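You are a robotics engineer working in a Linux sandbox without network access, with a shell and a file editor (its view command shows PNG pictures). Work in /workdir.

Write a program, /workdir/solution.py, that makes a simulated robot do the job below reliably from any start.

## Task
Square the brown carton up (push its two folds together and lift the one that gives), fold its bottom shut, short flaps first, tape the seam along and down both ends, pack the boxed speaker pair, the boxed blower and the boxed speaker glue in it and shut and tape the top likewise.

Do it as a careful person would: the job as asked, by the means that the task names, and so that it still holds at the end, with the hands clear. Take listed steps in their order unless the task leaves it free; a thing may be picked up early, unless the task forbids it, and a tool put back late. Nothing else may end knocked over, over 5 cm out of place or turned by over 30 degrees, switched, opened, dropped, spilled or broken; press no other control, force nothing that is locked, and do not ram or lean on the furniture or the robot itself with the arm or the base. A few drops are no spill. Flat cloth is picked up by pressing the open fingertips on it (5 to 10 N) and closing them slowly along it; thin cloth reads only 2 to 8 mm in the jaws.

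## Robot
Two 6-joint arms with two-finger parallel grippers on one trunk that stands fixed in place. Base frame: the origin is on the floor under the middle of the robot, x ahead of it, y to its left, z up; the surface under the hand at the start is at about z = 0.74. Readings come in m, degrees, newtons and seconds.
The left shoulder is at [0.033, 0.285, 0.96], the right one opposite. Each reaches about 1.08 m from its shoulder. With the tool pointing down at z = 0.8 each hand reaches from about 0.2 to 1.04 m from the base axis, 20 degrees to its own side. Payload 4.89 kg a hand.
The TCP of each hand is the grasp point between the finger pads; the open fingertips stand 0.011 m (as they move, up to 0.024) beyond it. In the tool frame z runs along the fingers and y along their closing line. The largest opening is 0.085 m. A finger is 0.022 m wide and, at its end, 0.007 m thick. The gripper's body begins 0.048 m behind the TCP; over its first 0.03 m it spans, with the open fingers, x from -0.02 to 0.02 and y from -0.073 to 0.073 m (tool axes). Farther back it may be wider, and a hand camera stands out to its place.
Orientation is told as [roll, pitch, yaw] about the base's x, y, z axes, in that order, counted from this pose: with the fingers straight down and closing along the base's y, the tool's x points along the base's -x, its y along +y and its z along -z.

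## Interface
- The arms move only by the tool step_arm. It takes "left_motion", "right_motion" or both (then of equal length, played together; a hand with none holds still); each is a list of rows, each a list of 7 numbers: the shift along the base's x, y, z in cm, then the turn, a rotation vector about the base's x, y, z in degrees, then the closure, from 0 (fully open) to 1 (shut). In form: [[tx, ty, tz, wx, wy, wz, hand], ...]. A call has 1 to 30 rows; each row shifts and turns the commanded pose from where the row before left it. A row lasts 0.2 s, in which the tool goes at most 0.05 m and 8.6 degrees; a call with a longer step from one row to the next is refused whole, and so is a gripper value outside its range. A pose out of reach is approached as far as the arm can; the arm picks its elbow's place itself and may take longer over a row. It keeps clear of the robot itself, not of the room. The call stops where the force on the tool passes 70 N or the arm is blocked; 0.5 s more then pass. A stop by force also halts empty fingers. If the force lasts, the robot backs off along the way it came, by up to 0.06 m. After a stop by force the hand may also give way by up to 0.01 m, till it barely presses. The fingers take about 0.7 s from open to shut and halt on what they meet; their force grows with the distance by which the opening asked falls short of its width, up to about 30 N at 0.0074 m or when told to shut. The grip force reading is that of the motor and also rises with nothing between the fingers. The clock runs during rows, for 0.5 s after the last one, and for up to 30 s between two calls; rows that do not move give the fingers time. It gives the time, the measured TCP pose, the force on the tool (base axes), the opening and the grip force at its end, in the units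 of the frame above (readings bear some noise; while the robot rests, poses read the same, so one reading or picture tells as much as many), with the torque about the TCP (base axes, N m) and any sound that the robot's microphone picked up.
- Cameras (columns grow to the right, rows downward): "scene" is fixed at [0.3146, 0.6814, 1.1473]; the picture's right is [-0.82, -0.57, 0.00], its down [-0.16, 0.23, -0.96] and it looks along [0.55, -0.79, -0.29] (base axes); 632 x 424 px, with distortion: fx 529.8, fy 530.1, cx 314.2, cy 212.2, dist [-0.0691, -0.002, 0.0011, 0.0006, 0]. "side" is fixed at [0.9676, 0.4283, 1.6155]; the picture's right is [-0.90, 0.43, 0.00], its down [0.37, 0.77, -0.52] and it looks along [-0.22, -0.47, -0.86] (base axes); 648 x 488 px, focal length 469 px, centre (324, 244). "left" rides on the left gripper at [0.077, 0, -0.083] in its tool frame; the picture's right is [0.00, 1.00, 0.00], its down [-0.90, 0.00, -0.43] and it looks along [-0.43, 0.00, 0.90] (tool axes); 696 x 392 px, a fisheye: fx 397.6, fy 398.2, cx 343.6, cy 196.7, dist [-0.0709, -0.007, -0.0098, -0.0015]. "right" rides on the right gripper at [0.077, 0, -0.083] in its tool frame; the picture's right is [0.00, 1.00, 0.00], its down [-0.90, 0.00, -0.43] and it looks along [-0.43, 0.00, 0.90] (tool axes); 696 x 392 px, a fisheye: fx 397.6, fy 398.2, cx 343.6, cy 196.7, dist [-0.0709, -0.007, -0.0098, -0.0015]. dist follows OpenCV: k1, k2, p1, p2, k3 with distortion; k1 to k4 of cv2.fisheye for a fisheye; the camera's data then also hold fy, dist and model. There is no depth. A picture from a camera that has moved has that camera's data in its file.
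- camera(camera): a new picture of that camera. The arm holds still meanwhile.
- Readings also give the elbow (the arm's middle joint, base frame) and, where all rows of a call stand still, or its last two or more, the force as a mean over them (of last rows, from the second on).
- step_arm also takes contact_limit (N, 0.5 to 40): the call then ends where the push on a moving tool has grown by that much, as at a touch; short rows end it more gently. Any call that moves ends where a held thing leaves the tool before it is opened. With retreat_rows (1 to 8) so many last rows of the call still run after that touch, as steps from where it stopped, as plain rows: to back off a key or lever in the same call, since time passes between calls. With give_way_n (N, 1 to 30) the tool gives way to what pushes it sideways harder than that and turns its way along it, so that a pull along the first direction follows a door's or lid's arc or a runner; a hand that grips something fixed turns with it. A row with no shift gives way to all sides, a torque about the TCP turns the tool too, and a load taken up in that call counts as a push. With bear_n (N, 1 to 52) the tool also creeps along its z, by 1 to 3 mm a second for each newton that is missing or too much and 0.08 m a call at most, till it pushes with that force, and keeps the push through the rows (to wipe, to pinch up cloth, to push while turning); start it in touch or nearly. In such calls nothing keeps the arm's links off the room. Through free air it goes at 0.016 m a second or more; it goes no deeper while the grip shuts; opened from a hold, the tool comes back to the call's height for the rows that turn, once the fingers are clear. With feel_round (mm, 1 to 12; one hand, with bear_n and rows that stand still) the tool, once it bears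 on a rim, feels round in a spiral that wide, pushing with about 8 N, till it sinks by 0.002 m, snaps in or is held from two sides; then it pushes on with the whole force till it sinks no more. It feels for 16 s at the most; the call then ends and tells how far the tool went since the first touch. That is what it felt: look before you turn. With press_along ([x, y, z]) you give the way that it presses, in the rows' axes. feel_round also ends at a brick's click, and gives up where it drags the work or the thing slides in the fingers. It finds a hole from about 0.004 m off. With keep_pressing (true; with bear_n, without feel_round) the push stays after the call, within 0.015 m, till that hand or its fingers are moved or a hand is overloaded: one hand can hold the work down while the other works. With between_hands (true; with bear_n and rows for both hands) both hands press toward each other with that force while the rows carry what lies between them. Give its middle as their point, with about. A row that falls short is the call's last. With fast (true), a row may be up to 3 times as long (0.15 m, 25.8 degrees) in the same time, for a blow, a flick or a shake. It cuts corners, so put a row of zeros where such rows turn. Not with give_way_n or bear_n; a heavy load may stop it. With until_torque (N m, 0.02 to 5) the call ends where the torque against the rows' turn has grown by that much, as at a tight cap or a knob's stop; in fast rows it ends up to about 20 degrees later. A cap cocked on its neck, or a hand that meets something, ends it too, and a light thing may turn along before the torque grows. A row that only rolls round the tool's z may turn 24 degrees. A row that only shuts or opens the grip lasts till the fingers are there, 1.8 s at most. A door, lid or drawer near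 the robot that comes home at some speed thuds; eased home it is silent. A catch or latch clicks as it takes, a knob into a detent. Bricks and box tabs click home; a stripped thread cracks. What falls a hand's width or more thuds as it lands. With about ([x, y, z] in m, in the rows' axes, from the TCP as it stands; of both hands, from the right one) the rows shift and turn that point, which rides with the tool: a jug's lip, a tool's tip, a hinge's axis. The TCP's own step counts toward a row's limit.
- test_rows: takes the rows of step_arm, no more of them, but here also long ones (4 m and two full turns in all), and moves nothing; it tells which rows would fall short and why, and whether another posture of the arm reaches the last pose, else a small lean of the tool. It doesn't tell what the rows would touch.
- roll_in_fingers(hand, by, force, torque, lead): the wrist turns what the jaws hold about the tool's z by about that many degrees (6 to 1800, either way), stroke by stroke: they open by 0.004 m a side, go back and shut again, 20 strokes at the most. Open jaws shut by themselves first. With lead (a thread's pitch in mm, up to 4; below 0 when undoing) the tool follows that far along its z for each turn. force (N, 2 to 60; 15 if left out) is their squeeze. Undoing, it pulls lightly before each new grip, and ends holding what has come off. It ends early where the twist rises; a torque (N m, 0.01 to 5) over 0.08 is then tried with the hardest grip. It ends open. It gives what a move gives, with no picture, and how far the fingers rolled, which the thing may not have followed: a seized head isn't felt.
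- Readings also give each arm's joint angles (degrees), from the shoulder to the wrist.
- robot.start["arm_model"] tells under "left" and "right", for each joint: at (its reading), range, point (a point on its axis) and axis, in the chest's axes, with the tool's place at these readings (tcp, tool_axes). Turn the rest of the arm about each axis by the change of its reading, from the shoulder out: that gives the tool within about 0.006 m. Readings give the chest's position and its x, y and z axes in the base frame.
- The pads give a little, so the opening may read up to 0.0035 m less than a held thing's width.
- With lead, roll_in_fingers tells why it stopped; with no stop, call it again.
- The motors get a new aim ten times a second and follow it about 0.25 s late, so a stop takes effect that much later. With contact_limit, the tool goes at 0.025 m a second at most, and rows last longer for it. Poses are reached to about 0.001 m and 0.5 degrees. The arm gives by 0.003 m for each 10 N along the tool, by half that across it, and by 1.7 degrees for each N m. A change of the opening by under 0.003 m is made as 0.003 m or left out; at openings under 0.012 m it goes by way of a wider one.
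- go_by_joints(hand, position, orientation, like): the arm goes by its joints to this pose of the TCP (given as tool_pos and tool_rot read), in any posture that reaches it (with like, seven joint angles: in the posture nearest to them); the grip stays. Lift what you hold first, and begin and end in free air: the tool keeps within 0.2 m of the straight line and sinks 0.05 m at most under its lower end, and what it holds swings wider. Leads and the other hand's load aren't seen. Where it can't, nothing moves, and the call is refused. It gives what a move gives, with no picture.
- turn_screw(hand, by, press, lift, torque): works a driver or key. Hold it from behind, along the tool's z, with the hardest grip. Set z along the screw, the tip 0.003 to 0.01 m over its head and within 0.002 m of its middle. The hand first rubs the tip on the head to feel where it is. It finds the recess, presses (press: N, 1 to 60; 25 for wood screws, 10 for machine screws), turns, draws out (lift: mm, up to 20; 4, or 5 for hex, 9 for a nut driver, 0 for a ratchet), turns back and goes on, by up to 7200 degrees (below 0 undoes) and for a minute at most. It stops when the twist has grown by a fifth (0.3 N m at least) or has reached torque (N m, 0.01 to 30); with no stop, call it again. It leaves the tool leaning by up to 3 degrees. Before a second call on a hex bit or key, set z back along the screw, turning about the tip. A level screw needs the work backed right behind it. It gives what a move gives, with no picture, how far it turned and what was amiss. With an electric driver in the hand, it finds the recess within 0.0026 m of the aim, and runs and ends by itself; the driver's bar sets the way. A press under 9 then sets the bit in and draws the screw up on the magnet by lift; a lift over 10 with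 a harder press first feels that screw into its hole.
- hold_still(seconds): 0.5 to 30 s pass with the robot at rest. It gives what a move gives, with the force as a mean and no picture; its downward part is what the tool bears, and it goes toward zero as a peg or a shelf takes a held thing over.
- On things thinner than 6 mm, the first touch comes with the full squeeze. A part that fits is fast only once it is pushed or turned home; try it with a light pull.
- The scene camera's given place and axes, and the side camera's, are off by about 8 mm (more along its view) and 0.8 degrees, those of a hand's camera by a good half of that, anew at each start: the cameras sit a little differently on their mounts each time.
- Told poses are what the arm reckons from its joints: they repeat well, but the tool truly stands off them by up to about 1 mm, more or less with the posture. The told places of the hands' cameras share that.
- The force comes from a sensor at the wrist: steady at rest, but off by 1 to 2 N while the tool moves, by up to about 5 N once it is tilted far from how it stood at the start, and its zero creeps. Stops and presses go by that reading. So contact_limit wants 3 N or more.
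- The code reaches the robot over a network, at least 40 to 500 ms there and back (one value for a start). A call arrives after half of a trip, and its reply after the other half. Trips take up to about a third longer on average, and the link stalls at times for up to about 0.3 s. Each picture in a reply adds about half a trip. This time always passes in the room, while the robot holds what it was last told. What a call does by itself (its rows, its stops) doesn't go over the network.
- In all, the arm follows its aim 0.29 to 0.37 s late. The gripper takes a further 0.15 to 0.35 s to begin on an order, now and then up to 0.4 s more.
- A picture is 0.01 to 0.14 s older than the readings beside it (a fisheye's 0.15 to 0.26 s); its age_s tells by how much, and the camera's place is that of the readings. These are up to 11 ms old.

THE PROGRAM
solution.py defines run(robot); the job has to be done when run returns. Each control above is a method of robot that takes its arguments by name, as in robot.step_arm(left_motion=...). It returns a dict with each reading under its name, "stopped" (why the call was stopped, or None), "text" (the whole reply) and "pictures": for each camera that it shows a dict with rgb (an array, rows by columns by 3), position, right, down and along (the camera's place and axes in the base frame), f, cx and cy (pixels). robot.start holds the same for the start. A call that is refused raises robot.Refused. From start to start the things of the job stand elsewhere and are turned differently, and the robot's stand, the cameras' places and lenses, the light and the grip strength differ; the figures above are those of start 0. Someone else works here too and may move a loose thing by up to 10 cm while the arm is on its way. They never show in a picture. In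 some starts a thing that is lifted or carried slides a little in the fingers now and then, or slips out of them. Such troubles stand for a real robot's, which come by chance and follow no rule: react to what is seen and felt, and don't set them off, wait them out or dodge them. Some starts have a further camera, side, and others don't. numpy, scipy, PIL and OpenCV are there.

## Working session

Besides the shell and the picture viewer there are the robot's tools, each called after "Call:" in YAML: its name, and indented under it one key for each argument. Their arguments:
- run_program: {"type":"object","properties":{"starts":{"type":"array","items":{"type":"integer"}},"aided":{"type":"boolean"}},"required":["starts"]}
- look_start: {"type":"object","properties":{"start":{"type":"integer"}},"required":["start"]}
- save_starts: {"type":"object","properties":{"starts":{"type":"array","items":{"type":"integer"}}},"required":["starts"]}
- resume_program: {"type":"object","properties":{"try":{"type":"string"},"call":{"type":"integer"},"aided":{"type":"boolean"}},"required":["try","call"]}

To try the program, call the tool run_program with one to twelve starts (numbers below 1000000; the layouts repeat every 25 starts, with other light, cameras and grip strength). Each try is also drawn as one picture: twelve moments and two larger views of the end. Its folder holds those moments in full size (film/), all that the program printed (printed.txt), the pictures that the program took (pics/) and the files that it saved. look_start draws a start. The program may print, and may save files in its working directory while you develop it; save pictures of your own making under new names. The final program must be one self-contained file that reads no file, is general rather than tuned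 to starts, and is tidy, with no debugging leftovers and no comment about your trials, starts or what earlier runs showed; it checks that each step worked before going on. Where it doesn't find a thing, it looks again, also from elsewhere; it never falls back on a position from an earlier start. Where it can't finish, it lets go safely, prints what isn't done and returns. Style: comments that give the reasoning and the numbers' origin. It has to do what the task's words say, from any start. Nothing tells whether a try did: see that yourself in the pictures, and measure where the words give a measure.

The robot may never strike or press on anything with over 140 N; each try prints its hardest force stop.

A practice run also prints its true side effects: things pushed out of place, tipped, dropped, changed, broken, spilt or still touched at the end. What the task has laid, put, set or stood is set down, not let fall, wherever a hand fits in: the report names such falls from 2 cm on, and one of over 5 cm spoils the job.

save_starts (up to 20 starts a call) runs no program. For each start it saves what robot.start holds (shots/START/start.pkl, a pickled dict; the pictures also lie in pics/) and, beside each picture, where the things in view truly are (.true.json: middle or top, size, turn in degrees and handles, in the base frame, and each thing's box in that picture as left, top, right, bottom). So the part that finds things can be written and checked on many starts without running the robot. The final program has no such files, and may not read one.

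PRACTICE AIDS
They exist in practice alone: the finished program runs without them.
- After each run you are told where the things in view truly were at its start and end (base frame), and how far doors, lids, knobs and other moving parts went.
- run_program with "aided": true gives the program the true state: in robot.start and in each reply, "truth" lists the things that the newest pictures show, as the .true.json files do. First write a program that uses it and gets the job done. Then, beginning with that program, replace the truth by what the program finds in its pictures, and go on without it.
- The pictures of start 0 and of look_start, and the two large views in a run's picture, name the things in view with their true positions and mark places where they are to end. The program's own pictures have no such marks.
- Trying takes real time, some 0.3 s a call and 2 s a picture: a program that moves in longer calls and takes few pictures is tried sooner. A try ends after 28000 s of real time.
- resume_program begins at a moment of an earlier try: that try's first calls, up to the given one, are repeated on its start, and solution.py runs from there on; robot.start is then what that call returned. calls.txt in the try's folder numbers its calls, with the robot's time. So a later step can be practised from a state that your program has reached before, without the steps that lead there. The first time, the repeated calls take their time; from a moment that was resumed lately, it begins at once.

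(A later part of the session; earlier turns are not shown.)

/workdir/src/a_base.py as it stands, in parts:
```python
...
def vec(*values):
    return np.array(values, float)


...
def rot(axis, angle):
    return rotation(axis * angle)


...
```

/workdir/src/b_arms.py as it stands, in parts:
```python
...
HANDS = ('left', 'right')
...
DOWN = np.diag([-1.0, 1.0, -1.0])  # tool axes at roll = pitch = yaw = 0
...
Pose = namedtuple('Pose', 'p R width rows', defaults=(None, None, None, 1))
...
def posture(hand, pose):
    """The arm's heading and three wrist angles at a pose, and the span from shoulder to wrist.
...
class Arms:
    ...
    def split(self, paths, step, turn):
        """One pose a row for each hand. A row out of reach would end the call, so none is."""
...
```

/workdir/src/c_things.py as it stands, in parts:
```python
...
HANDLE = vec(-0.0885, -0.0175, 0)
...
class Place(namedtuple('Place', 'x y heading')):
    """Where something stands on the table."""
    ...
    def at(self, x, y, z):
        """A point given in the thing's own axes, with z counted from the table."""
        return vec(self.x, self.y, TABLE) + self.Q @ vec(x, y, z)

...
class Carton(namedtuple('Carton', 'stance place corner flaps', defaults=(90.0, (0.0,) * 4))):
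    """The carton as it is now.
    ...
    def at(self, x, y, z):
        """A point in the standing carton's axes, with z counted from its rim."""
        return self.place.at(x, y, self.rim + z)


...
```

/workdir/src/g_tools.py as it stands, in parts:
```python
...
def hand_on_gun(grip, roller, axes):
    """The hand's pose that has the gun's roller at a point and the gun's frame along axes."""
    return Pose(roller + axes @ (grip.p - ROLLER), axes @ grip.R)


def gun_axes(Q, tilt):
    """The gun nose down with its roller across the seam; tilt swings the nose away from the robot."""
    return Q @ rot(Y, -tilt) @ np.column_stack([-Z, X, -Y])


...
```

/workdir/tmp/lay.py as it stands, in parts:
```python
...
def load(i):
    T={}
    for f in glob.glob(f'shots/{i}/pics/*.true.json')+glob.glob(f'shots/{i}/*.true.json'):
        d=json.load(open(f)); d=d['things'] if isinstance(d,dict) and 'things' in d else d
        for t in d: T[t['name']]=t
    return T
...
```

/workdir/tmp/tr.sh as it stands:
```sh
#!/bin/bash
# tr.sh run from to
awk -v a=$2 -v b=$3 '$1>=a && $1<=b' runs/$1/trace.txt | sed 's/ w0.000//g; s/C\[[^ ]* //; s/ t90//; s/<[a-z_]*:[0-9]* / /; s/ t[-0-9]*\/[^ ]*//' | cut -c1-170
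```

Call:
run_program:
  starts: [0,3,7]
  aided: true

```text
start 0: the program ran to its end; ended at 69 s after 43 calls; force stops 0; side effects: none; picture: runs/049_start0/film.png
truly, at the start (base frame, m): brown carton middle [0.784, -0.113, 0.742], turned -94.0 degrees; boxed speaker pair middle [0.91, 0.213, 0.755], turned -120.0 degrees; brown carton inside top [0.739, -0.11, 0.818], turned -94.0 degrees; boxed blower middle [0.737, 0.059, 0.755], turned 18.0 degrees; boxed speaker glue middle [0.832, 0.089, 0.758], turned -99.0 degrees; brown carton right bottom flap middle [0.688, -0.292, 0.744], turned to -0.0 degrees (shut 90.0, open 0.0); brown carton back bottom flap middle [0.686, -0.257, 0.751], turned to 0.0 degrees (shut 90.0, open 0.0); brown carton back wall middle [0.775, -0.262, 0.751], turned to 178.0 degrees (shut 90.0, open 0.0); brown carton back top flap middle [0.863, -0.268, 0.751], turned to 0.0 degrees (shut 90.0, open 0.0); brown carton front bottom flap middle [0.695, -0.107, 0.742], turned to 0.0 degrees (shut 90.0, open 0.0); brown carton left bottom flap middle [0.701, -0.072, 0.748], turned to 0.0 degrees (shut 90.0, open 0.0); brown carton left wall middle [0.786, -0.078, 0.748], turned to 2.0 degrees (shut 90.0, open 0.0); brown carton front top flap middle [0.873, -0.118, 0.742], turned to 0.0 degrees (shut 90.0, open 0.0); brown carton left top flap middle [0.871, -0.083, 0.748], turned to 0.0 degrees (shut 90.0, open 0.0)
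truly, at the end (base frame, m): brown carton middle [0.784, -0.113, 0.742], turned -94.0 degrees; boxed speaker pair middle [0.93, 0.287, 0.755], turned -120.0 degrees; brown carton inside top [0.739, -0.11, 0.818], turned -94.0 degrees; boxed blower middle [0.821, 0.054, 0.755], turned 17.0 degrees; boxed speaker glue middle [0.831, 0.178, 0.758], turned -99.0 degrees; brown carton left bottom flap middle [0.701, -0.072, 0.748], turned to 0.0 degrees (shut 90.0, open 0.0); brown carton left wall middle [0.786, -0.078, 0.748], turned to 2.0 degrees (shut 90.0, open 0.0); brown carton back wall middle [0.775, -0.262, 0.751], turned to 178.0 degrees (shut 90.0, open 0.0); brown carton front bottom flap middle [0.695, -0.107, 0.742], turned to 0.0 degrees (shut 90.0, open 0.0); brown carton left top flap middle [0.871, -0.083, 0.748], turned to 0.0 degrees (shut 90.0, open 0.0); brown carton back top flap middle [0.863, -0.268, 0.751], turned to 0.0 degrees (shut 90.0, open 0.0); brown carton right bottom flap middle [0.688, -0.292, 0.744], turned to -0.0 degrees (shut 90.0, open 0.0); brown carton back bottom flap middle [0.686, -0.257, 0.751], turned to 0.0 degrees (shut 90.0, open 0.0); brown carton front top flap middle [0.873, -0.118, 0.742], turned to 0.0 degrees (shut 90.0, open 0.0); carton leaflet middle [1.096, -0.216, 0.873], turned -89.0 degrees; red tape gun middle [0.965, -0.546, 0.769], turned 0.0 degrees
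truly, parts that move: brown carton right bottom flap turns from 90 (shut) to 0 (open) degrees: -0 at the start, -0 to -0 on the way, -0 at the end; brown carton back bottom flap turns from 90 (shut) to 0 (open) degrees: 0 at the start, 0 to 0 on the way, 0 at the end; brown carton back wall turns from 90 (shut) to 0 (open) degrees: 178 at the start, 178 to 178 on the way, 178 at the end; brown carton back top flap turns from 90 (shut) to 0 (open) degrees: 0 at the start, 0 to 0 on the way, 0 at the end; brown carton front bottom flap turns from 90 (shut) to 0 (open) degrees: 0 at the start, 0 to 0 on the way, 0 at the end; brown carton left bottom flap turns from 90 (shut) to 0 (open) degrees: 0 at the start, 0 to 0 on the way, 0 at the end; brown carton left wall turns from 90 (shut) to 0 (open) degrees: 2 at the start, 2 to 2 on the way, 2 at the end; brown carton front top flap turns from 90 (shut) to 0 (open) degrees: 0 at the start, 0 to 0 on the way, 0 at the end
[0] STEP 0 look the table over t=0
[22] STEP 1 make room t=27
[31] speaker pair (0.930 0.290 -120.0) (0.930 0.287 -120.0)
[40] speaker glue (0.830 0.180 -99.0) (0.831 0.178 -99.0)
[43] TROUBLE the thing to slide is not under the finger ((make_room 951) (slide 649))

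start 3: the program ran to its end; ended at 398 s after 188 calls; force stops 0; side effects: spares carton back bottom is still touched; spares carton front bottom is still touched; spares gun is still touched; picture: runs/049_start3/film.png
truly, at the start (base frame, m): brown carton middle [0.795, -0.225, 0.742], turned -90.0 degrees; boxed speaker pair middle [0.978, -0.008, 0.755], turned 20.0 degrees; brown carton inside top [0.75, -0.225, 0.818], turned -90.0 degrees; boxed blower middle [0.757, 0.099, 0.755], turned 148.0 degrees; boxed speaker glue middle [0.656, -0.025, 0.758], turned 168.0 degrees; brown carton back bottom flap middle [0.706, -0.375, 0.751], turned to 0.0 degrees (shut 90.0, open 0.0); brown carton right bottom flap middle [0.71, -0.41, 0.744], turned to -0.0 degrees (shut 90.0, open 0.0); brown carton front bottom flap middle [0.706, -0.225, 0.742], turned to 0.0 degrees (shut 90.0, open 0.0); brown carton left bottom flap middle [0.71, -0.19, 0.748], turned to 0.0 degrees (shut 90.0, open 0.0); brown carton back wall middle [0.795, -0.375, 0.751], turned to 178.0 degrees (shut 90.0, open 0.0); brown carton right wall middle [0.795, -0.41, 0.744], turned to 2.0 degrees (shut 90.0, open 0.0); brown carton left wall middle [0.795, -0.19, 0.748], turned to 2.0 degrees (shut 90.0, open 0.0); brown carton back top flap middle [0.884, -0.375, 0.751], turned to 0.0 degrees (shut 90.0, open 0.0)
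truly, at the end (base frame, m): brown carton middle [0.684, -0.128, 0.866], turned -19.0 degrees; boxed speaker pair middle [0.915, 0.201, 0.755], turned 23.0 degrees; brown carton inside top [0.709, -0.055, 0.911], turned -19.0 degrees; boxed blower middle [0.76, 0.246, 0.755], turned 148.0 degrees; boxed speaker glue middle [0.679, 0.177, 0.758], turned 168.0 degrees; brown carton left bottom flap middle [0.642, -0.034, 0.912], turned to 92.2 degrees (shut 90.0, open 0.0); brown carton front bottom flap middle [0.697, -0.092, 0.917], turned to 90.4 degrees (shut 90.0, open 0.0); red tape gun middle [0.846, -0.109, 1.024], turned 172.0 degrees; brown carton back bottom flap middle [0.728, -0.021, 0.917], turned to 90.3 degrees (shut 90.0, open 0.0); brown carton left wall middle [0.606, -0.02, 0.866], turned to 87.4 degrees (shut 90.0, open 0.0); brown carton back wall middle [0.74, 0.015, 0.866], turned to 92.6 degrees (shut 90.0, open 0.0); brown carton right bottom flap middle [0.782, -0.078, 0.913], turned to 90.1 degrees (shut 90.0, open 0.0); brown carton left top flap middle [0.606, -0.02, 0.781], turned to 0.0 degrees (shut 90.0, open 0.0); brown carton right wall middle [0.818, -0.092, 0.866], turned to 87.4 degrees (shut 90.0, open 0.0); brown carton front top flap middle [0.685, -0.127, 0.778], turned to 1.5 degrees (shut 90.0, open 0.0); brown carton back top flap middle [0.739, 0.015, 0.778], turned to 1.4 degrees (shut 90.0, open 0.0)
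truly, parts that move: brown carton back bottom flap turns from 90 (shut) to 0 (open) degrees: 0 at the start, -0.1 to 90.5 on the way, 90.3 at the end; brown carton right bottom flap turns from 90 (shut) to 0 (open) degrees: -0 at the start, -0 to 98.6 on the way, 90.1 at the end; brown carton front bottom flap turns from 90 (shut) to 0 (open) degrees: 0 at the start, 0 to 90.4 on the way, 90.4 at the end; brown carton left bottom flap turns from 90 (shut) to 0 (open) degrees: 0 at the start, 0 to 164.2 on the way, 92.2 at the end; brown carton back wall turns from 90 (shut) to 0 (open) degrees: 178 at the start, 45 to 178 on the way, 92.6 at the end; brown carton right wall turns from 90 (shut) to 0 (open) degrees: 2 at the start, 2 to 135 on the way, 87.4 at the end; brown carton left wall turns from 90 (shut) to 0 (open) degrees: 2 at the start, 2 to 135 on the way, 87.4 at the end; brown carton back top flap turns from 90 (shut) to 0 (open) degrees: 0 at the start, 0 to 1.9 on the way, 1.4 at the end
[0] STEP 0 look the table over t=0
[22] STEP 1 make room t=29
[31] blower (0.760 0.250 148.0) (0.760 0.246 148.0)
[40] speaker glue (0.680 0.180 168.0) (0.679 0.177 168.0)
[49] speaker pair (0.910 0.210 20.0) (0.915 0.201 23.0)
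[49] STEP 2 square the carton up t=84
[53] look (lying (0.795 -0.115 0.000) 2.0 (0.000 0.000 0.000 0.000))
[78] look (lying (0.720 -0.054 0.000) 41.3 (0.000 0.000 0.000 0.000))
[88] look (lying (0.720 -0.053 0.000) 81.4 (0.000 0.000 0.000 0.000))
[88] STEP 3 stand it on its head t=169
[104] look (upended (0.721 -0.060 -81.0) 90.8 (0.000 -0.000 0.000 0.000))
[113] look (upended (0.719 -0.060 -21.0) 89.2 (0.000 0.400 0.000 0.500))
[113] STEP 4 fold the bottom's short flaps t=223
[117] look (upended (0.719 -0.060 -21.0) 89.2 (0.000 0.400 0.000 0.500))
[125] look (upended (0.712 -0.058 -23.0) 87.9 (0.000 50.1 0.000 49.8))
[134] look (upended (0.713 -0.053 -20.0) 87.3 (0.700 49.9 -0.000 109.0))
[134] STEP 5 fold the bottom's long flaps t=276
[159] look (upended (0.713 -0.057 -19.0) 87.5 (50.9 88.8 52.8 92.2))
[159] STEP 6 tape the bottom t=331
[171] grip (-0.043 -0.018 0.000) 0.554
[174] look (upended (0.713 -0.057 -19.0) 87.5 (50.9 88.8 52.8 92.2))
[188] TROUBLE the right hand found nothing to press on ((tape 993) (tape_seam 793) (roll 784) (press 283))

start 7: the program ran to its end; ended at 1000 s after 501 calls; force stops 0; side effects: none; picture: runs/049_start7/film.png
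truly, at the start (base frame, m): brown carton middle [0.866, -0.131, 0.742], turned -110.0 degrees; boxed speaker pair middle [0.934, 0.086, 0.755], turned -71.0 degrees; brown carton inside top [0.824, -0.115, 0.818], turned -110.0 degrees; boxed blower middle [0.823, 0.25, 0.755], turned -127.0 degrees; boxed speaker glue middle [1.086, 0.201, 0.758], turned 176.0 degrees; brown carton right bottom flap middle [0.722, -0.275, 0.744], turned to -0.0 degrees (shut 90.0, open 0.0); brown carton back bottom flap middle [0.731, -0.241, 0.751], turned to 0.0 degrees (shut 90.0, open 0.0); brown carton right wall middle [0.802, -0.305, 0.744], turned to 2.0 degrees (shut 90.0, open 0.0); brown carton back wall middle [0.814, -0.272, 0.751], turned to 178.0 degrees (shut 90.0, open 0.0); brown carton front bottom flap middle [0.783, -0.1, 0.742], turned to 0.0 degrees (shut 90.0, open 0.0); brown carton left bottom flap middle [0.799, -0.069, 0.748], turned to 0.0 degrees (shut 90.0, open 0.0); brown carton right top flap middle [0.882, -0.334, 0.744], turned to -0.0 degrees (shut 90.0, open 0.0)
truly, at the end (base frame, m): brown carton middle [0.702, -0.137, 0.792], turned 157.0 degrees; boxed speaker pair middle [0.746, -0.073, 0.762], turned -24.0 degrees; brown carton inside top [0.733, -0.066, 0.748], turned 157.0 degrees; boxed blower middle [0.733, -0.066, 0.792], turned 157.0 degrees; boxed speaker glue middle [0.797, -0.095, 0.795], turned 157.0 degrees; brown carton right top flap middle [0.662, -0.035, 0.839], turned to 90.0 degrees (shut 90.0, open 0.0); brown carton back top flap middle [0.742, -0.028, 0.843], turned to 90.3 degrees (shut 90.0, open 0.0); brown carton front top flap middle [0.717, -0.102, 0.843], turned to 90.2 degrees (shut 90.0, open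 0.0); brown carton right wall middle [0.627, -0.021, 0.792], turned to 87.5 degrees (shut 90.0, open 0.0); brown carton back wall middle [0.757, 0.007, 0.792], turned to 92.5 degrees (shut 90.0, open 0.0); brown carton left top flap middle [0.797, -0.096, 0.839], turned to 90.0 degrees (shut 90.0, open 0.0); brown carton right bottom flap middle [0.662, -0.035, 0.745], turned to 89.7 degrees (shut 90.0, open 0.0); brown carton back bottom flap middle [0.742, -0.028, 0.742], turned to 90.0 degrees (shut 90.0, open 0.0); brown carton front bottom flap middle [0.717, -0.102, 0.742], turned to 90.0 degrees (shut 90.0, open 0.0); brown carton left wall middle [0.832, -0.109, 0.792], turned to 87.5 degrees (shut 90.0, open 0.0); brown carton left bottom flap middle [0.797, -0.096, 0.745], turned to 89.7 degrees (shut 90.0, open 0.0)
truly, parts that move: brown carton right bottom flap turns from 90 (shut) to 0 (open) degrees: -0 at the start, -0 to 100.2 on the way, 89.7 at the end; brown carton back bottom flap turns from 90 (shut) to 0 (open) degrees: 0 at the start, -1.2 to 90.4 on the way, 90 at the end; brown carton right wall turns from 90 (shut) to 0 (open) degrees: 2 at the start, 2 to 135 on the way, 87.5 at the end; brown carton back wall turns from 90 (shut) to 0 (open) degrees: 178 at the start, 45 to 178 on the way, 92.5 at the end; brown carton front bottom flap turns from 90 (shut) to 0 (open) degrees: 0 at the start, -1.5 to 90.3 on the way, 90 at the end; brown carton left bottom flap turns from 90 (shut) to 0 (open) degrees: 0 at the start, 0 to 162.2 on the way, 89.7 at the end; brown carton right top flap turns from 90 (shut) to 0 (open) degrees: -0 at the start, -0 to 161.8 on the way, 90 at the end; brown carton back top flap turns from 90 (shut) to 0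 (open) degrees: 0 at the start, -0.1 to 90.3 on the way, 90.3 at the end
)
[40] speaker glue (0.900 0.190 176.0) (0.901 0.190 176.0)
[40] STEP 2 square the carton up t=70
[44] look (lying (0.904 -0.028 -20.0) 2.0 (0.000 0.000 0.000 0.000))
[53] look (lying (0.800 -0.003 -15.0) 2.0 (0.000 0.000 0.000 0.000))
[77] look (lying (0.735 0.001 0.000) 41.2 (0.000 0.000 0.000 0.000))
[89] look (lying (0.736 0.000 0.000) 82.2 (0.000 0.000 0.000 0.000))
[89] STEP 3 stand it on its head t=169
[106] look (upended (0.737 -0.059 -80.0) 90.1 (0.100 -0.000 0.000 0.000))
[115] look (upended (0.735 -0.060 -22.0) 89.8 (0.100 0.100 0.000 -0.000))
[115] STEP 4 fold the bottom's short flaps t=225
[119] look (upended (0.735 -0.060 -22.0) 89.8 (0.100 0.100 0.000 -0.000))
[127] look (upended (0.728 -0.059 -23.0) 87.4 (-1.5 50.7 -1.200 49.4))
[136] look (upended (0.729 -0.052 -20.0) 87.1 (-1.100 50.4 -1.200 117.3))
[136] STEP 5 fold the bottom's long flaps t=278
[162] look (upended (0.728 -0.053 -19.0) 87.5 (51.0 88.7 52.8 91.0))
[162] STEP 6 tape the bottom t=332
[174] grip (-0.055 -0.017 -0.007) 34.8
[177] look (upended (0.728 -0.053 -19.0) 87.5 (51.0 88.7 52.8 91.0))
[254] grip (-0.059 -0.017 -0.002) 42.8
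[263] look (upended (0.730 -0.053 -19.0) 87.5 (90.2 90.0 90.3 90.9))
[267] STEP 7 turn the carton over t=528
[299] look (upright (0.734 -0.060 -23.0) 92.4 (0.600 0.000 1.300 0.000))
[299] STEP 8 pack the boxes t=586
[302] speaker pair (0.930 0.334 -71.0) (0.930 0.334 -71.0)
[315] speaker pair (0.019 -0.001 -0.082) -23.0 0
[319] look (upright (0.734 -0.060 -23.0) 92.4 (0.600 0.000 1.300 0.000))
[322] blower (0.823 0.250 -127.0) (0.823 0.250 -127.0)
[335] blower (0.005 0.001 -0.051) 157.0 0
[339] look (upright (0.734 -0.060 -23.0) 92.4 (0.600 0.000 1.300 0.000))
[342] speaker glue (0.901 0.190 176.0) (0.901 0.190 176.0)
[355] speaker glue (0.074 0.000 -0.048) 157.0 0
[359] look (upright (0.734 -0.060 -23.0) 92.4 (0.600 0.000 1.300 0.000))
[359] STEP 9 fold the top's short flaps t=710
[363] look (upright (0.734 -0.060 -23.0) 92.4 (0.600 0.000 1.300 0.000))
[371] look (upright (0.733 -0.060 -22.0) 92.4 (0.600 48.7 0.900 48.3))
[380] look (upright (0.730 -0.064 -25.0) 92.4 (0.600 48.5 0.900 90.2))
[380] STEP 10 fold the top's long flaps t=761
[407] look (upright (0.728 -0.066 -23.0) 92.4 (50.6 88.7 53.3 90.1))
[407] STEP 11 tape the top t=817
[419] grip (-0.054 -0.018 -0.006) 34.8
[422] look (upright (0.728 -0.066 -23.0) 92.4 (50.6 88.7 53.3 90.1))
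[488] grip (-0.059 -0.017 -0.004) 39.0
[497] look (upright (0.730 -0.065 -23.0) 92.5 (90.2 90.0 90.3 90.0))
```

```bash
cd /workdir && tmp/tr.sh 049_start3 163 188 | sed 's/ y-.* b[0-9/]* / /' | cut -c1-110; echo; tmp/tr.sh 049_start7 186 253 | sed 's/ y-.* b[0-9/]* / /' | grep -v " L p" | cut -c1-110 | awk 'NR%2==1 || /heard: .*snap/'; python - <<'E'
import pickle,glob,cv2,numpy as np
ims=[]
for f,h in [('049_start3/rec_0170_grip','left'),('049_start7/rec_0173_grip','left'),('049_start7/rec_0253_grip','left'),('049_start7/rec_0263_carton','left'),('049_start7/rec_0263_carton','right'),('049_start7/rec_0497_carton','right')]:
    r=pickle.load(open('runs/'+f+'.pkl','rb')); ims.append(r['pics'][h]['rgb'][...,::-1])
cv2.imwrite('tmp/s.png',np.vstack([np.hstack(ims[i:i+2]) for i in (0,2,4)]))
E
```

```text
163 take_gun:733 R p[0.77,-0.671,0.82] F[0,0,1] w0.048  
164 take_gun:734 R p[0.77,-0.671,0.77] F[1,0,0] w0.048  
165 take_gun:736 R p[0.77,-0.671,0.769] F[0,0,2] w0.022  
166 take_gun:742 R p[0.77,-0.671,0.799] F[0,0,-4] w0.022  
167 take_gun:743 R p[0.769,-0.671,0.969] F[0,0,-4] w0.022  
168 shoot:390 L p[0.712,-0.152,1.118] F[0,1,1] w0.085 R p[0.66,-0.4,1.0] F[2,-1,-4] w0.022  
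171 grip:429 L p[0.66,0.15,1.15] F[0,0,0] w0.085 o[2,-1,-4]  
172 shoot:390 L p[0.644,0.128,1.144] F[0,1,0] w0.085 o[2,-1,-3]  
175 hold_down:773 L p[0.664,-0.04,1.008] F[0,0,0] w0.080 o[2,-1,-4]  
176 hold_down:775 L p[0.666,-0.04,0.942] F[0,0,10] w0.082 o[2,-1,-4]  
177 press:281 L p[0.666,-0.04,0.938] F[1,0,11] w0.082 o[2,-1,-4]  
178 press:281 L p[0.666,-0.04,0.935] F[0,-1,13] w0.082 o[2,-1,-4]  
179 press:281 L p[0.666,-0.04,0.934] F[2,-2,20] w0.082 o[2,-1,-3]  
180 tape_seam:787 R p[0.851,-0.26,1.097] F[4,-5,-6] w0.022 o[0,-1,21]  
181 tape_seam:787 R p[0.885,-0.164,1.079] F[5,-5,-6] w0.022 o[0,-1,21]  
182 tape_seam:787 R p[0.894,-0.121,1.064] F[7,-5,12] w0.033 o[0,-1,20]  heard: rip
184 roll:783 R p[0.871,-0.114,1.064] F[7,-5,11] w0.033 o[1,-1,20]  
185 press:281 R p[0.866,-0.112,1.064] F[7,-6,12] w0.033 o[0,-1,20]  
186 press:281 R p[0.862,-0.11,1.064] F[7,-5,11] w0.033 o[1,-1,20]  
187 press:281 R p[0.858,-0.108,1.063] F[7,-6,12] w0.033 o[1,-1,20]  
188 press:281 R p[0.853,-0.107,1.063] F[8,-6,11] w0.033 o[1,-1,20]  

187 roll:783 R p[0.893,-0.102,1.068] F[4,-1,-3] w0.022 o[0,-1,22]  
189 press:281 R p[0.887,-0.101,1.068] F[7,-1,-4] w0.022 o[-1,-1,22]  
191 press:281 R p[0.885,-0.1,1.081] F[7,-2,-3] w0.022 o[-1,-1,22]  
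193 press:281 R p[0.883,-0.099,1.095] F[6,-2,-4] w0.023 o[-2,1,22]  
195 press:281 R p[0.881,-0.099,1.109] F[7,-2,-4] w0.023 o[-3,1,22]  
197 roll:783 R p[0.873,-0.095,1.125] F[1,0,0] w0.022 o[-1,0,22]  
199 press:281 R p[0.862,-0.091,1.124] F[1,1,2] w0.022 o[0,0,22]  
201 roll:783 R p[0.826,-0.08,1.124] F[2,0,3] w0.022 o[0,0,22]  heard: rip
211 roll:783 R p[0.678,-0.028,1.126] F[2,-1,2] w0.022 o[-2,0,21]  heard: rip
213 press:281 R p[0.677,-0.028,1.126] F[1,-1,6] w0.022 o[0,-1,20]  
215 roll:783 R p[0.574,0.007,1.09] F[2,0,-2] w0.022 o[-1,0,21]  heard: rip, rip
217 press:281 R p[0.573,0.007,1.089] F[2,0,2] w0.022 o[-2,0,22]  
219 roll:783 R p[0.51,0.029,1.046] F[2,-2,1] w0.022 o[-2,0,21]  heard: rip
221 press:281 R p[0.509,0.029,1.044] F[2,-1,3] w0.022 o[-1,0,21]  
223 press:281 R p[0.482,0.038,1.044] F[2,-1,2] w0.022 o[-2,0,22]  
225 roll:783 R p[0.468,0.044,1.041] F[2,-1,1] w0.023 o[-2,0,21]  
227 roll:783 R p[0.46,0.046,1.034] F[1,-1,-4] w0.022 o[-1,0,21]  
229 press:281 R p[0.468,0.044,1.031] F[-3,0,-4] w0.022 o[-1,0,21]  heard: rip
231 press:281 R p[0.472,0.042,1.03] F[-3,1,-4] w0.024 o[-1,0,21]  
233 press:281 R p[0.479,0.04,1.03] F[-4,2,-4] w0.025 o[-1,0,21]  
235 press:281 R p[0.485,0.038,1.018] F[-4,1,-3] w0.026 o[-1,-1,21]  
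237 press:281 R p[0.493,0.036,1.018] F[-4,1,-4] w0.028 o[-2,0,22]  
239 press:281 R p[0.497,0.034,1.018] F[-5,1,-5] w0.029 o[-1,-1,21]  
241 roll:783 R p[0.499,0.033,1.006] F[-4,1,-4] w0.029 o[0,-1,21]  
242 press:281 R p[0.5,0.033,1.006] F[-6,2,-3] w0.029 o[0,-1,21]  heard: snap
243 roll:783 R p[0.499,0.033,0.996] F[-9,2,0] w0.029 o[1,-2,21]  
245 press:281 R p[0.499,0.033,0.996] F[-7,2,-2] w0.029 o[1,-2,20]  
247 tape_seam:822 R p[0.504,0.032,1.035] F[1,-1,-4] w0.022 o[1,-1,21]  
```

View /workdir/tmp/s.png

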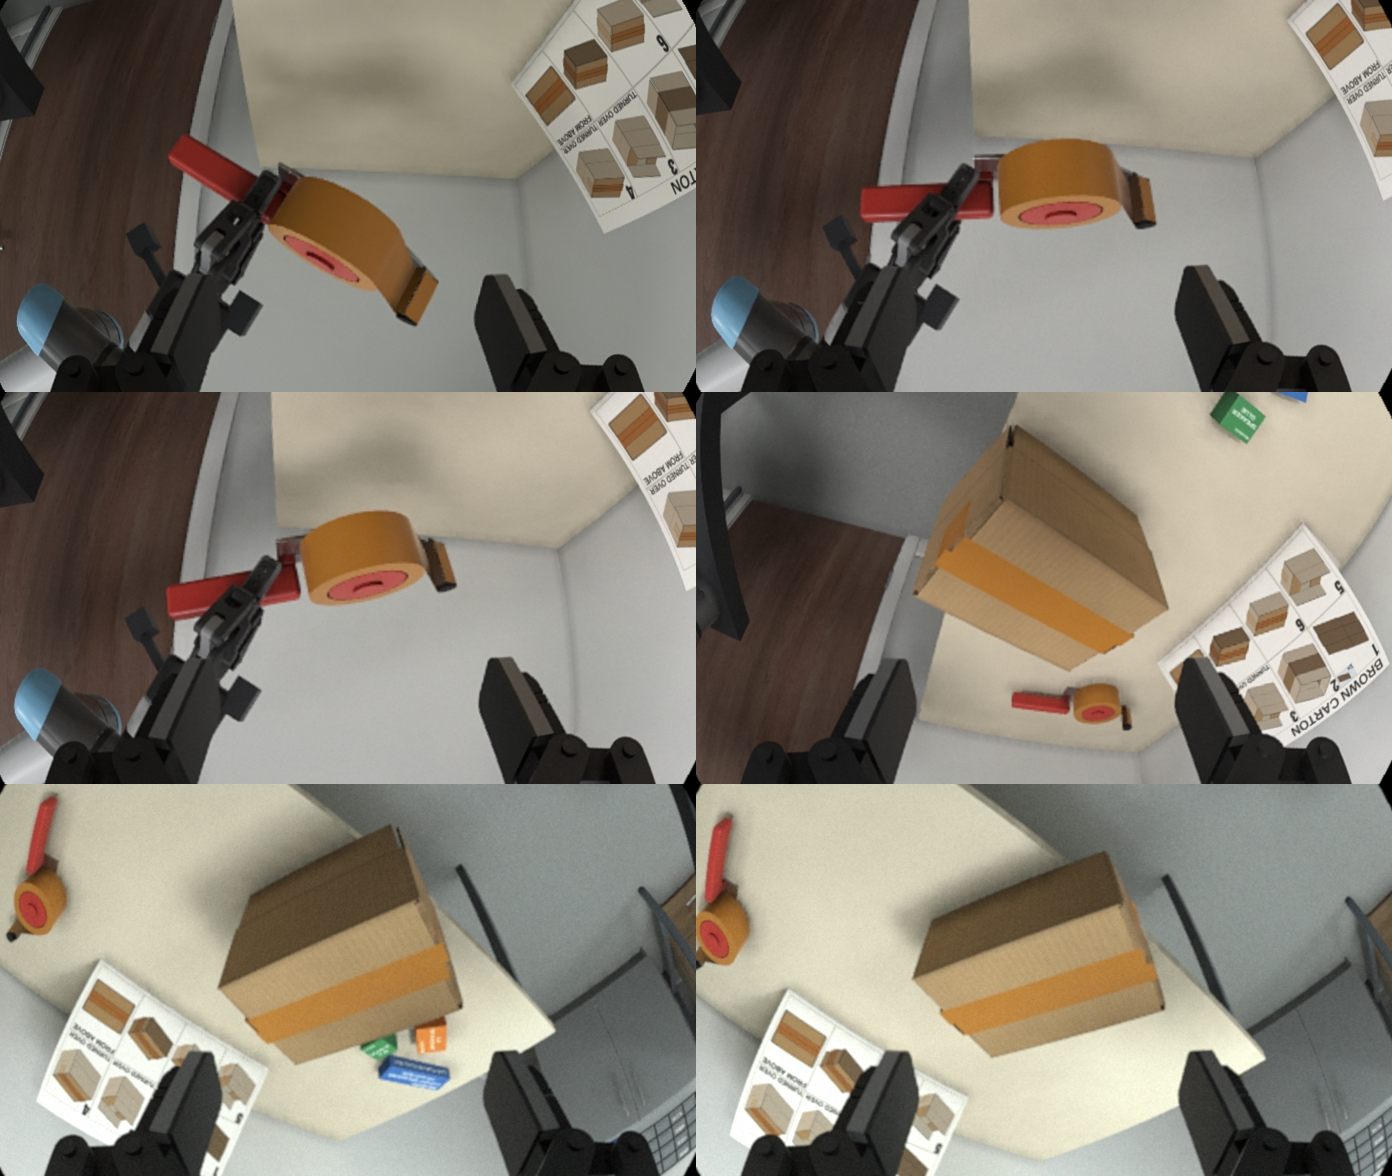

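```bash
cd /workdir && cat > tmp/lib.py <<'E'
import glob,os
_s=''.join(open(f).read() for f in sorted(glob.glob('/workdir/src/[a-y]_*.py')))
exec(compile(_s,'lib_all','exec'))
open('/workdir/tmp/lib_all','w').write(_s)
np.set_printoptions(precision=4,suppress=True,linewidth=160)
E
cat > tmp/t1.py <<'E'
from lib import *
for pitch in (0,33,42):
  grip=Pose(vec(-0.055,HANDLE[1],-0.002),rot(Y,-pitch)@DOWN)
  for cx in (0.67,0.785):
    out=[]
    for st in ('upended','upright'):
      c=Carton(st,Place(cx,-0.06,-20))
      for x,z,t in ((0.15,-0.03,-5),(0.12,0.012,-5),(-0.125,-0.044,62),(-0.125,-0.044,75)):
        p=hand_on_gun(grip,c.at(x,0,z),gun_axes(c.Q,t)); a,s=posture('right',p); w=p.p-0.242*p.R[:,2]
        out.append('%.2f%s'%(s,(' w(%.2f %.2f %.2f) a%s'%(*w,a.round().astype(int))) if t>0 and st=='upright' else ''))
    print(pitch,cx,' | '.join(out))
E
cd tmp && python t1.py; cat ../src/edges.json | head -c 1200
```

```text
0 0.67 0.71 | 0.68 | 0.33 | 0.33 | 0.71 | 0.68 | 0.35 w(0.32 -0.19 0.92) a[ 19 -90  39 118] | 0.36 w(0.30 -0.18 0.88) a[ 22 -90  42 105]
0 0.785 0.82 | 0.80 | 0.43 | 0.42 | 0.82 | 0.80 | 0.44 w(0.44 -0.19 0.92) a[ 14 -90  34 118] | 0.44 w(0.42 -0.18 0.88) a[ 16 -90  36 105]
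33 0.67 0.68 | 0.67 | 0.30 | 0.31 | 0.66 | 0.64 | 0.31 w(0.23 -0.11 0.98) a[ 39 -75  89 114] | 0.34 w(0.19 -0.10 0.92) a[ 45 -82  97 104]
33 0.785 0.79 | 0.77 | 0.37 | 0.37 | 0.77 | 0.75 | 0.38 w(0.34 -0.11 0.98) a[ 29 -75  79 111] | 0.39 w(0.31 -0.10 0.92) a[ 33 -82  85 102]
42 0.67 0.70 | 0.69 | 0.31 | 0.33 | 0.68 | 0.66 | 0.32 w(0.21 -0.08 1.00) a[ 45 -71 103 116] | 0.35 w(0.17 -0.07 0.92) a[ 51 -79 111 105]
42 0.785 0.81 | 0.80 | 0.38 | 0.38 | 0.79 | 0.77 | 0.38 w(0.32 -0.08 1.00) a[ 34 -72  92 112] | 0.40 w(0.29 -0.07 0.92) a[ 38 -80  99 103]
[[[0.784, -0.113], [0.635, 0.43]], [[0.825, -0.181], [0.685, 0.38]], [[0.795, -0.145], [0.64, 0.39]], [[0.795, -0.225], [0.62, 0.33]], [[0.806, -0.216], [0.635, 0.39]], [[0.724, -0.176], [0.6, 0.38]], [[0.838, -0.063], [0.595, 0.48]], [[0.866, -0.131], [0.635, 0.47]], [[0.771, -0.078], [0.63, 0.38]], [[0.842, -0.074], [0.59, 0.42]], [[0.84, -0.265], [0.635, 0.33]], [[0.868, -0.165], [0.58, 0.42]], [[0.808, -0.202], [0.625, 0.44]], [[0.864, -0.118], [0.585, 0.43]], [[0.777, -0.089], [0.59, 0.47]], [[0.806, -0.23], [0.625, 0.39]], [[0.837, -0.169], [0.63, 0.45]], [[0.788, -0.102], [0.585, 0.45]], [[0.792, -0.155], [0.615, 0.39]], [[0.76, -0.247], [0.64, 0.36]], [[0.83, -0.226], [0.58, 0.32]], [[0.829, -0.166], [0.65, 0.35]], [[0.845, -0.125], [0.645, 0.43]], [[0.725, -0.198], [0.57, 0.38]], [[0.704, -0.16], [0.58, 0.39]]]
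```

```bash
cd /workdir && cat > tmp/recs.py <<'E'
"""recs.py out cols scale pattern... : sheet of the pictures in records"""
import sys,glob,pickle,cv2,numpy as np
out,cols,sc=sys.argv[1],int(sys.argv[2]),float(sys.argv[3]); ims=[]
for pat in sys.argv[4:]:
  for f in sorted(glob.glob('/workdir/runs/'+pat)):
    r=pickle.load(open(f,'rb'))
    for h,p in r['pics'].items():
        im=cv2.resize(p['rgb'][::-1,::-1,::-1].copy(),None,fx=sc,fy=sc,interpolation=cv2.INTER_AREA)
        cv2.putText(im,f.split('/')[-2][:3]+f.split('rec')[-1][:-4]+' '+h[0],(2,12),0,0.4,(0,255,255),1); ims.append(im)
while len(ims)%cols: ims.append(ims[0]*0)
cv2.imwrite(out,np.vstack([np.hstack(ims[i:i+cols]) for i in range(0,len(ims),cols)]))
E
python tmp/recs.py tmp/s.png 3 0.75 '049_start7/rec_00[0-8]*'; cat dev/cam.py; python - <<'E'
import pickle
r=pickle.load(open('/workdir/runs/049_start7/rec_0044_carton.pkl','rb'))
print({k:(v if k!='rgb' else v.shape) for k,v in r['pics']['left'].items()})
E
```

```text
class Cam:
    def __init__(s, p):
        s.rgb = p['rgb']; s.o = np.array(p['position'], float)
        s.M = Rot.from_matrix(np.column_stack([p['right'], p['down'], p['along']])).as_matrix()
        s.f = np.array([p['f'], p.get('fy', p['f'])]); s.c = np.array([p['cx'], p['cy']])
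        s.model = p.get('model'); s.d = np.array(p.get('dist', [0] * 5), float)
        s.K = np.array([[s.f[0], 0, s.c[0]], [0, s.f[1], s.c[1]], [0, 0, 1]])
    def px(s, P):
        P = np.asarray(P, float); Q = (P - s.o) @ s.M
        if s.model == 'fisheye':
            r = np.hypot(Q[..., 0], Q[..., 1]) + 1e-12; t = np.arctan2(r, Q[..., 2]); t2 = np.minimum(t * t, 1.6)
            k = t * (1 + t2 * (s.d[0] + t2 * (s.d[1] + t2 * (s.d[2] + t2 * s.d[3])))) / r
            return Q[..., :2] * k[..., None] * s.f + s.c
        zz = np.maximum(Q[..., 2], 1e-3); x = Q[..., 0] / zz; y = Q[..., 1] / zz; r2 = np.minimum(x * x + y * y, 1.5)
        k = 1 + r2 * (s.d[0] + r2 * (s.d[1] + r2 * s.d[4]))
        return np.stack([x * k + 2 * s.d[2] * x * y + s.d[3] * (r2 + 2 * x * x), y * k + s.d[2] * (r2 + 2 * y * y) + 2 * s.d[3] * x * y], -1) * s.f + s.c
    def ray(s, uv):
        uv = np.asarray(uv, float); sh = uv.shape[:-1]; uv = uv.reshape(-1, 1, 2)
        n = cv2.fisheye.undistortPoints(uv, s.K, s.d[:4]) if s.model == 'fisheye' else cv2.undistortPoints(uv, s.K, s.d)
        d = np.c_[n.reshape(-1, 2), np.ones(len(n))] @ s.M.T
        return (d / np.linalg.norm(d, axis=1)[:, None]).reshape(sh + (3,))
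    def on_plane(s, uv, p0, n):
        d = s.ray(uv); return s.o + d * (((np.asarray(p0) - s.o) @ n) / (d @ n))[..., None]
    def plan(s, o, u, v, w, h, res):
        """The picture laid onto the plane o + i*res*u + j*res*v."""
        i, j = np.meshgrid(np.arange(w), np.arange(h))
        q = s.px(o + res * (i[..., None] * u + j[..., None] * v)).astype(np.float32)
        return cv2.remap(s.rgb, q[..., 0], q[..., 1], cv2.INTER_CUBIC)
{'position': array([0.7489, 0.135 , 1.1205]), 'right': array([9.635e-01, 2.677e-01, 8.000e-04]), 'down': array([ 0.1957, -0.7065,  0.68  ]), 'along': array([ 0.1827, -0.6551, -0.7332]), 'f': 397.6, 'cx': 343.6, 'cy': 196.7, 'fy': 398.2, 'dist': array([-0.0709, -0.007 , -0.0098, -0.0015]), 'model': 'fisheye', 'age_s': 0.257, 'rgb': (392, 696, 3)}
```

View /workdir/tmp/s.png

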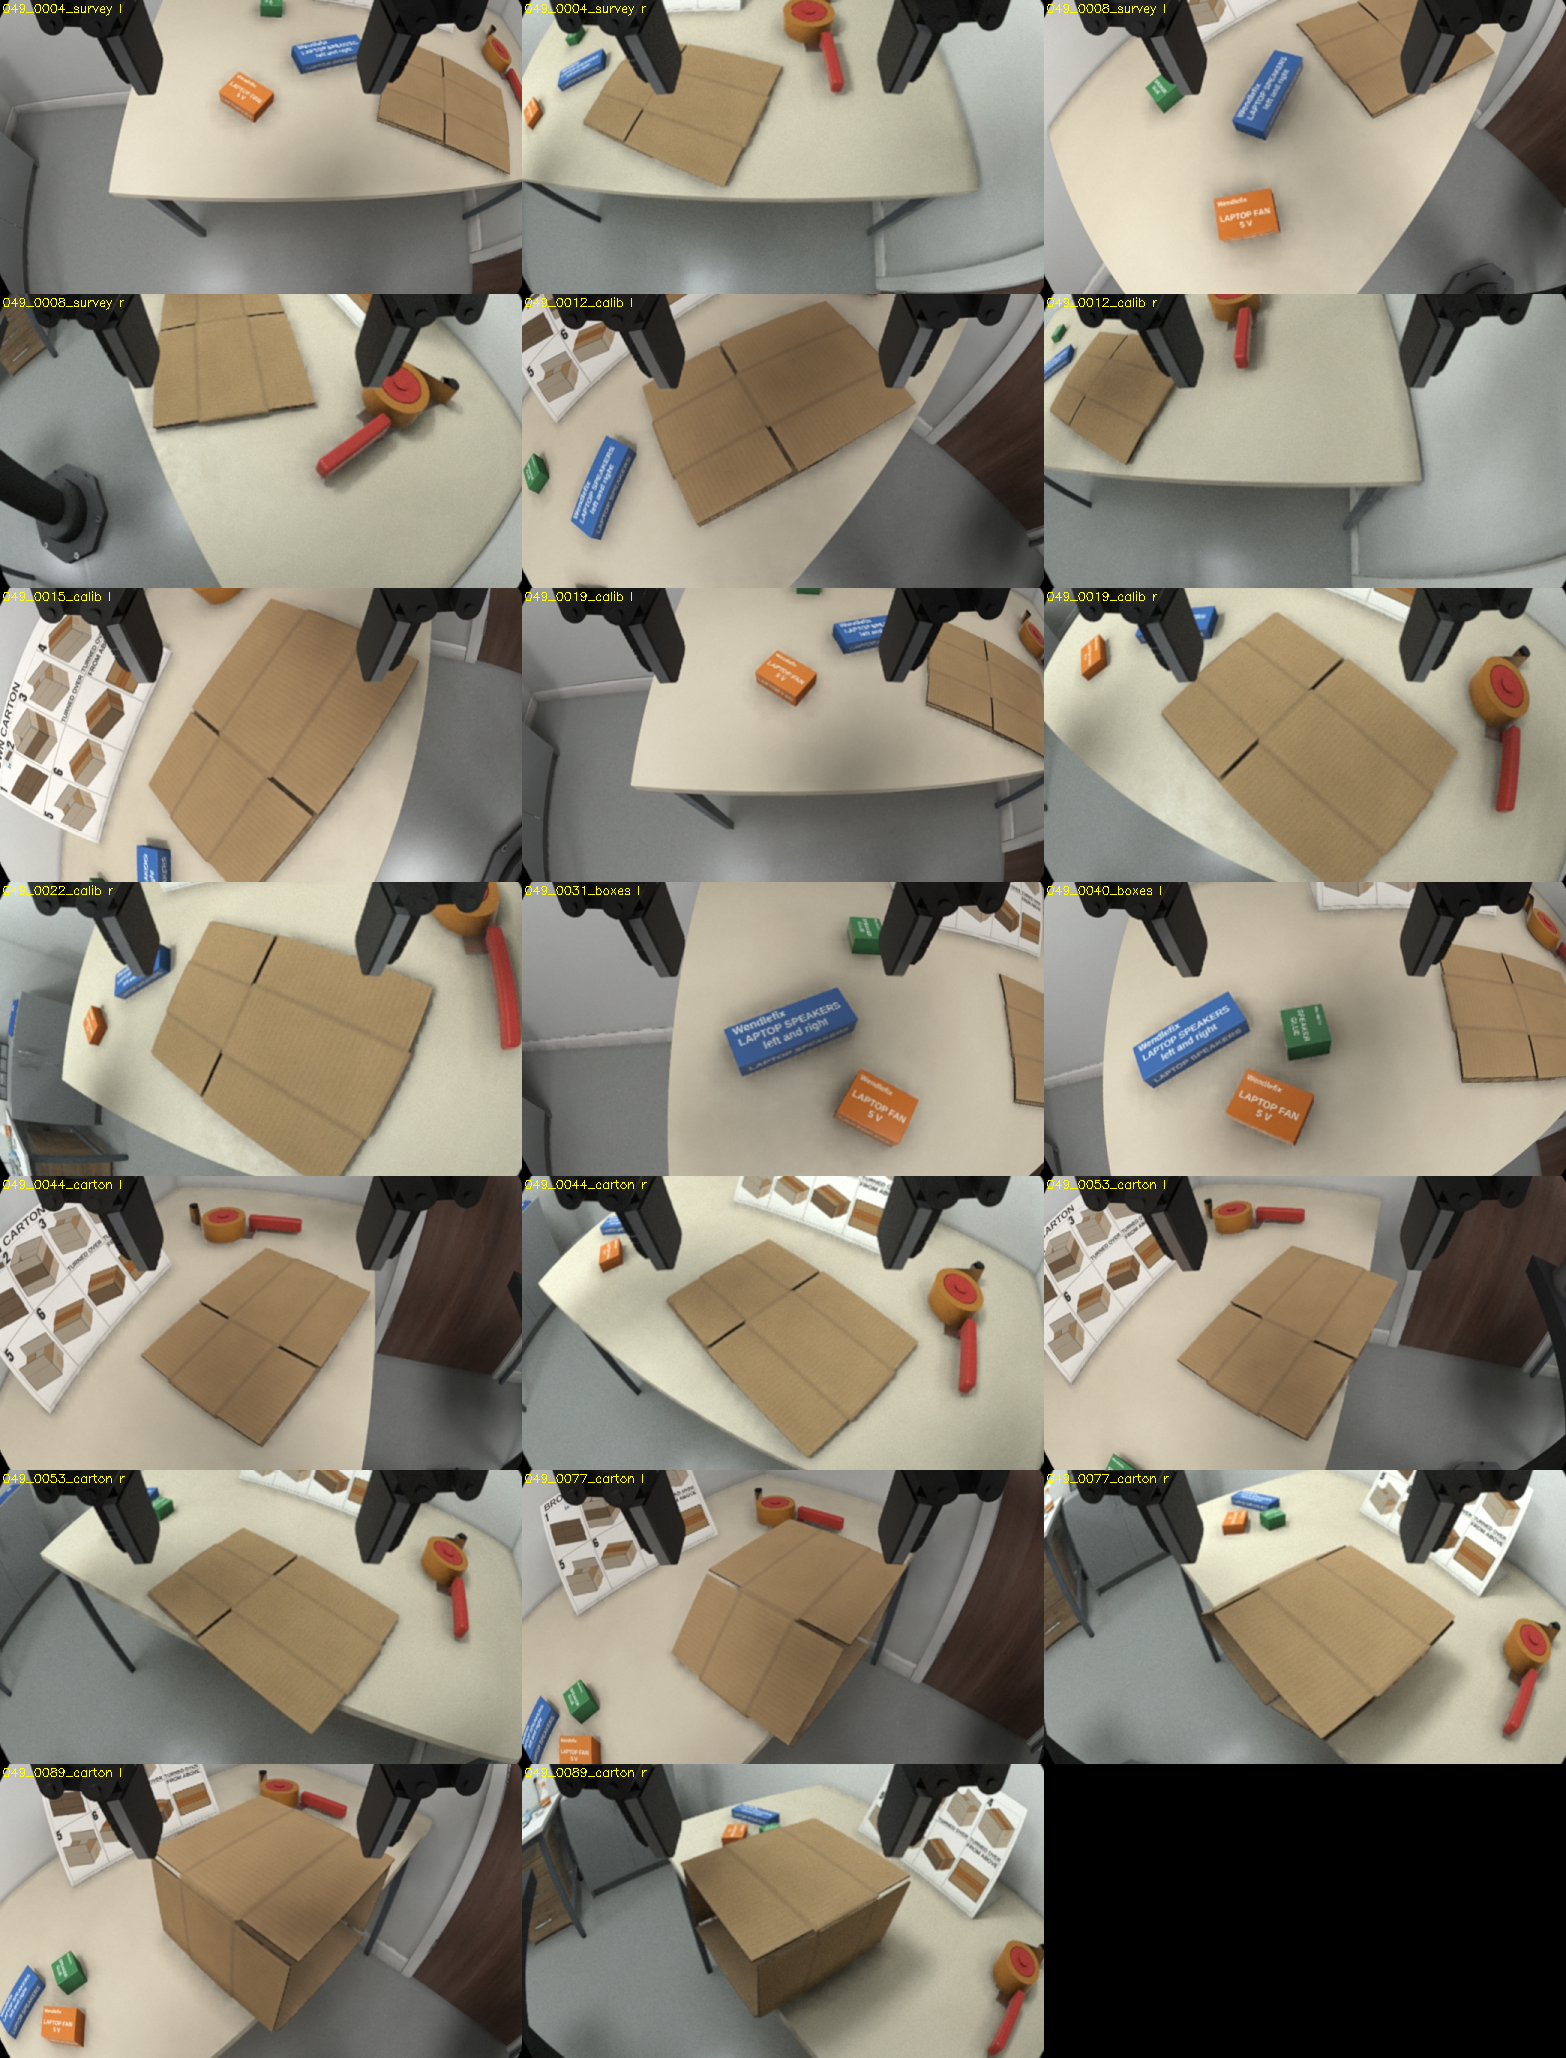

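```bash
cd /workdir/tmp && cat > t2.py <<'E'
from lib import *
import pickle
for i in range(0,25,3):
    s=pickle.load(open(f'../shots/{i}/start.pkl','rb'))
    for h in HANDS[:1+(i==0)]:
        p=s['pictures'][h]; R=Rotation.from_euler('xyz',s[h+'_tool_rot'],degrees=True).as_matrix()@DOWN
        print(i,h,R.T@(p['position']-vec(*s[h+'_tool_pos'])),R.T@p['along'],p['rgb'].shape,p['f'],p.get('fy'),p['cx'],p['cy'],p.get('model'),p.get('dist'))
r=pickle.load(open('../runs/049_start7/rec_0044_carton.pkl','rb'))
r2=pickle.load(open(glob.glob('../runs/049_start7/rec_0136*')[0],'rb'))
ims=[]
for im in (r['pics']['left']['rgb'],r2['pics']['left']['rgb'],r2['pics']['right']['rgb']):
    L=np.log(cv2.GaussianBlur(im.astype(np.float32),(0,0),0.8)+4)
    a=L[...,0]-L[...,2]; b=L[...,0]-L[...,1]
    ims.append(np.hstack([im[...,::-1],cv2.applyColorMap(np.clip((a+0.2)*200,0,255).astype(np.uint8),cv2.COLORMAP_JET)])[::-1,::-1])
cv2.imwrite('s.png',np.vstack(ims))
E
python t2.py
```

```text
0 left [ 0.0776 -0.0004 -0.0832] [-0.4301 -0.0002  0.9028] (392, 696, 3) 397.6 398.2 343.6 196.7 fisheye [-0.0709 -0.007  -0.0098 -0.0015]
0 right [ 0.0762  0.0011 -0.0831] [-0.431  -0.001   0.9023] (392, 696, 3) 397.6 398.2 343.6 196.7 fisheye [-0.0709 -0.007  -0.0098 -0.0015]
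3 left [ 0.0779 -0.0001 -0.0834] [-0.4302  0.0008  0.9028] (392, 696, 3) 397.6 398.2 343.6 196.7 fisheye [-0.0709 -0.007  -0.0098 -0.0015]
6 left [ 0.0762  0.0007 -0.0831] [-0.4304  0.      0.9026] (392, 696, 3) 397.6 398.2 343.6 196.7 fisheye [-0.0709 -0.007  -0.0098 -0.0015]
9 left [ 0.0774 -0.0008 -0.0832] [-0.4302  0.0001  0.9028] (392, 696, 3) 397.6 398.2 343.6 196.7 fisheye [-0.0709 -0.007  -0.0098 -0.0015]
12 left [ 0.0766 -0.001  -0.0831] [-0.4301  0.0002  0.9027] (392, 696, 3) 397.6 398.2 343.6 196.7 fisheye [-0.0709 -0.007  -0.0098 -0.0015]
15 left [ 0.0773 -0.0005 -0.0833] [-0.432   0.001   0.9019] (392, 696, 3) 397.6 398.2 343.6 196.7 fisheye [-0.0709 -0.007  -0.0098 -0.0015]
18 left [ 0.0768  0.0006 -0.0832] [-0.4304 -0.0004  0.9026] (392, 696, 3) 397.6 398.2 343.6 196.7 fisheye [-0.0709 -0.007  -0.0098 -0.0015]
21 left [ 0.077  -0.0009 -0.0832] [-0.4313  0.0004  0.9023] (392, 696, 3) 397.6 398.2 343.6 196.7 fisheye [-0.0709 -0.007  -0.0098 -0.0015]
24 left [ 0.0762  0.0002 -0.083 ] [-0.4311  0.0008  0.9023] (392, 696, 3) 397.6 398.2 343.6 196.7 fisheye [-0.0709 -0.007  -0.0098 -0.0015]
```

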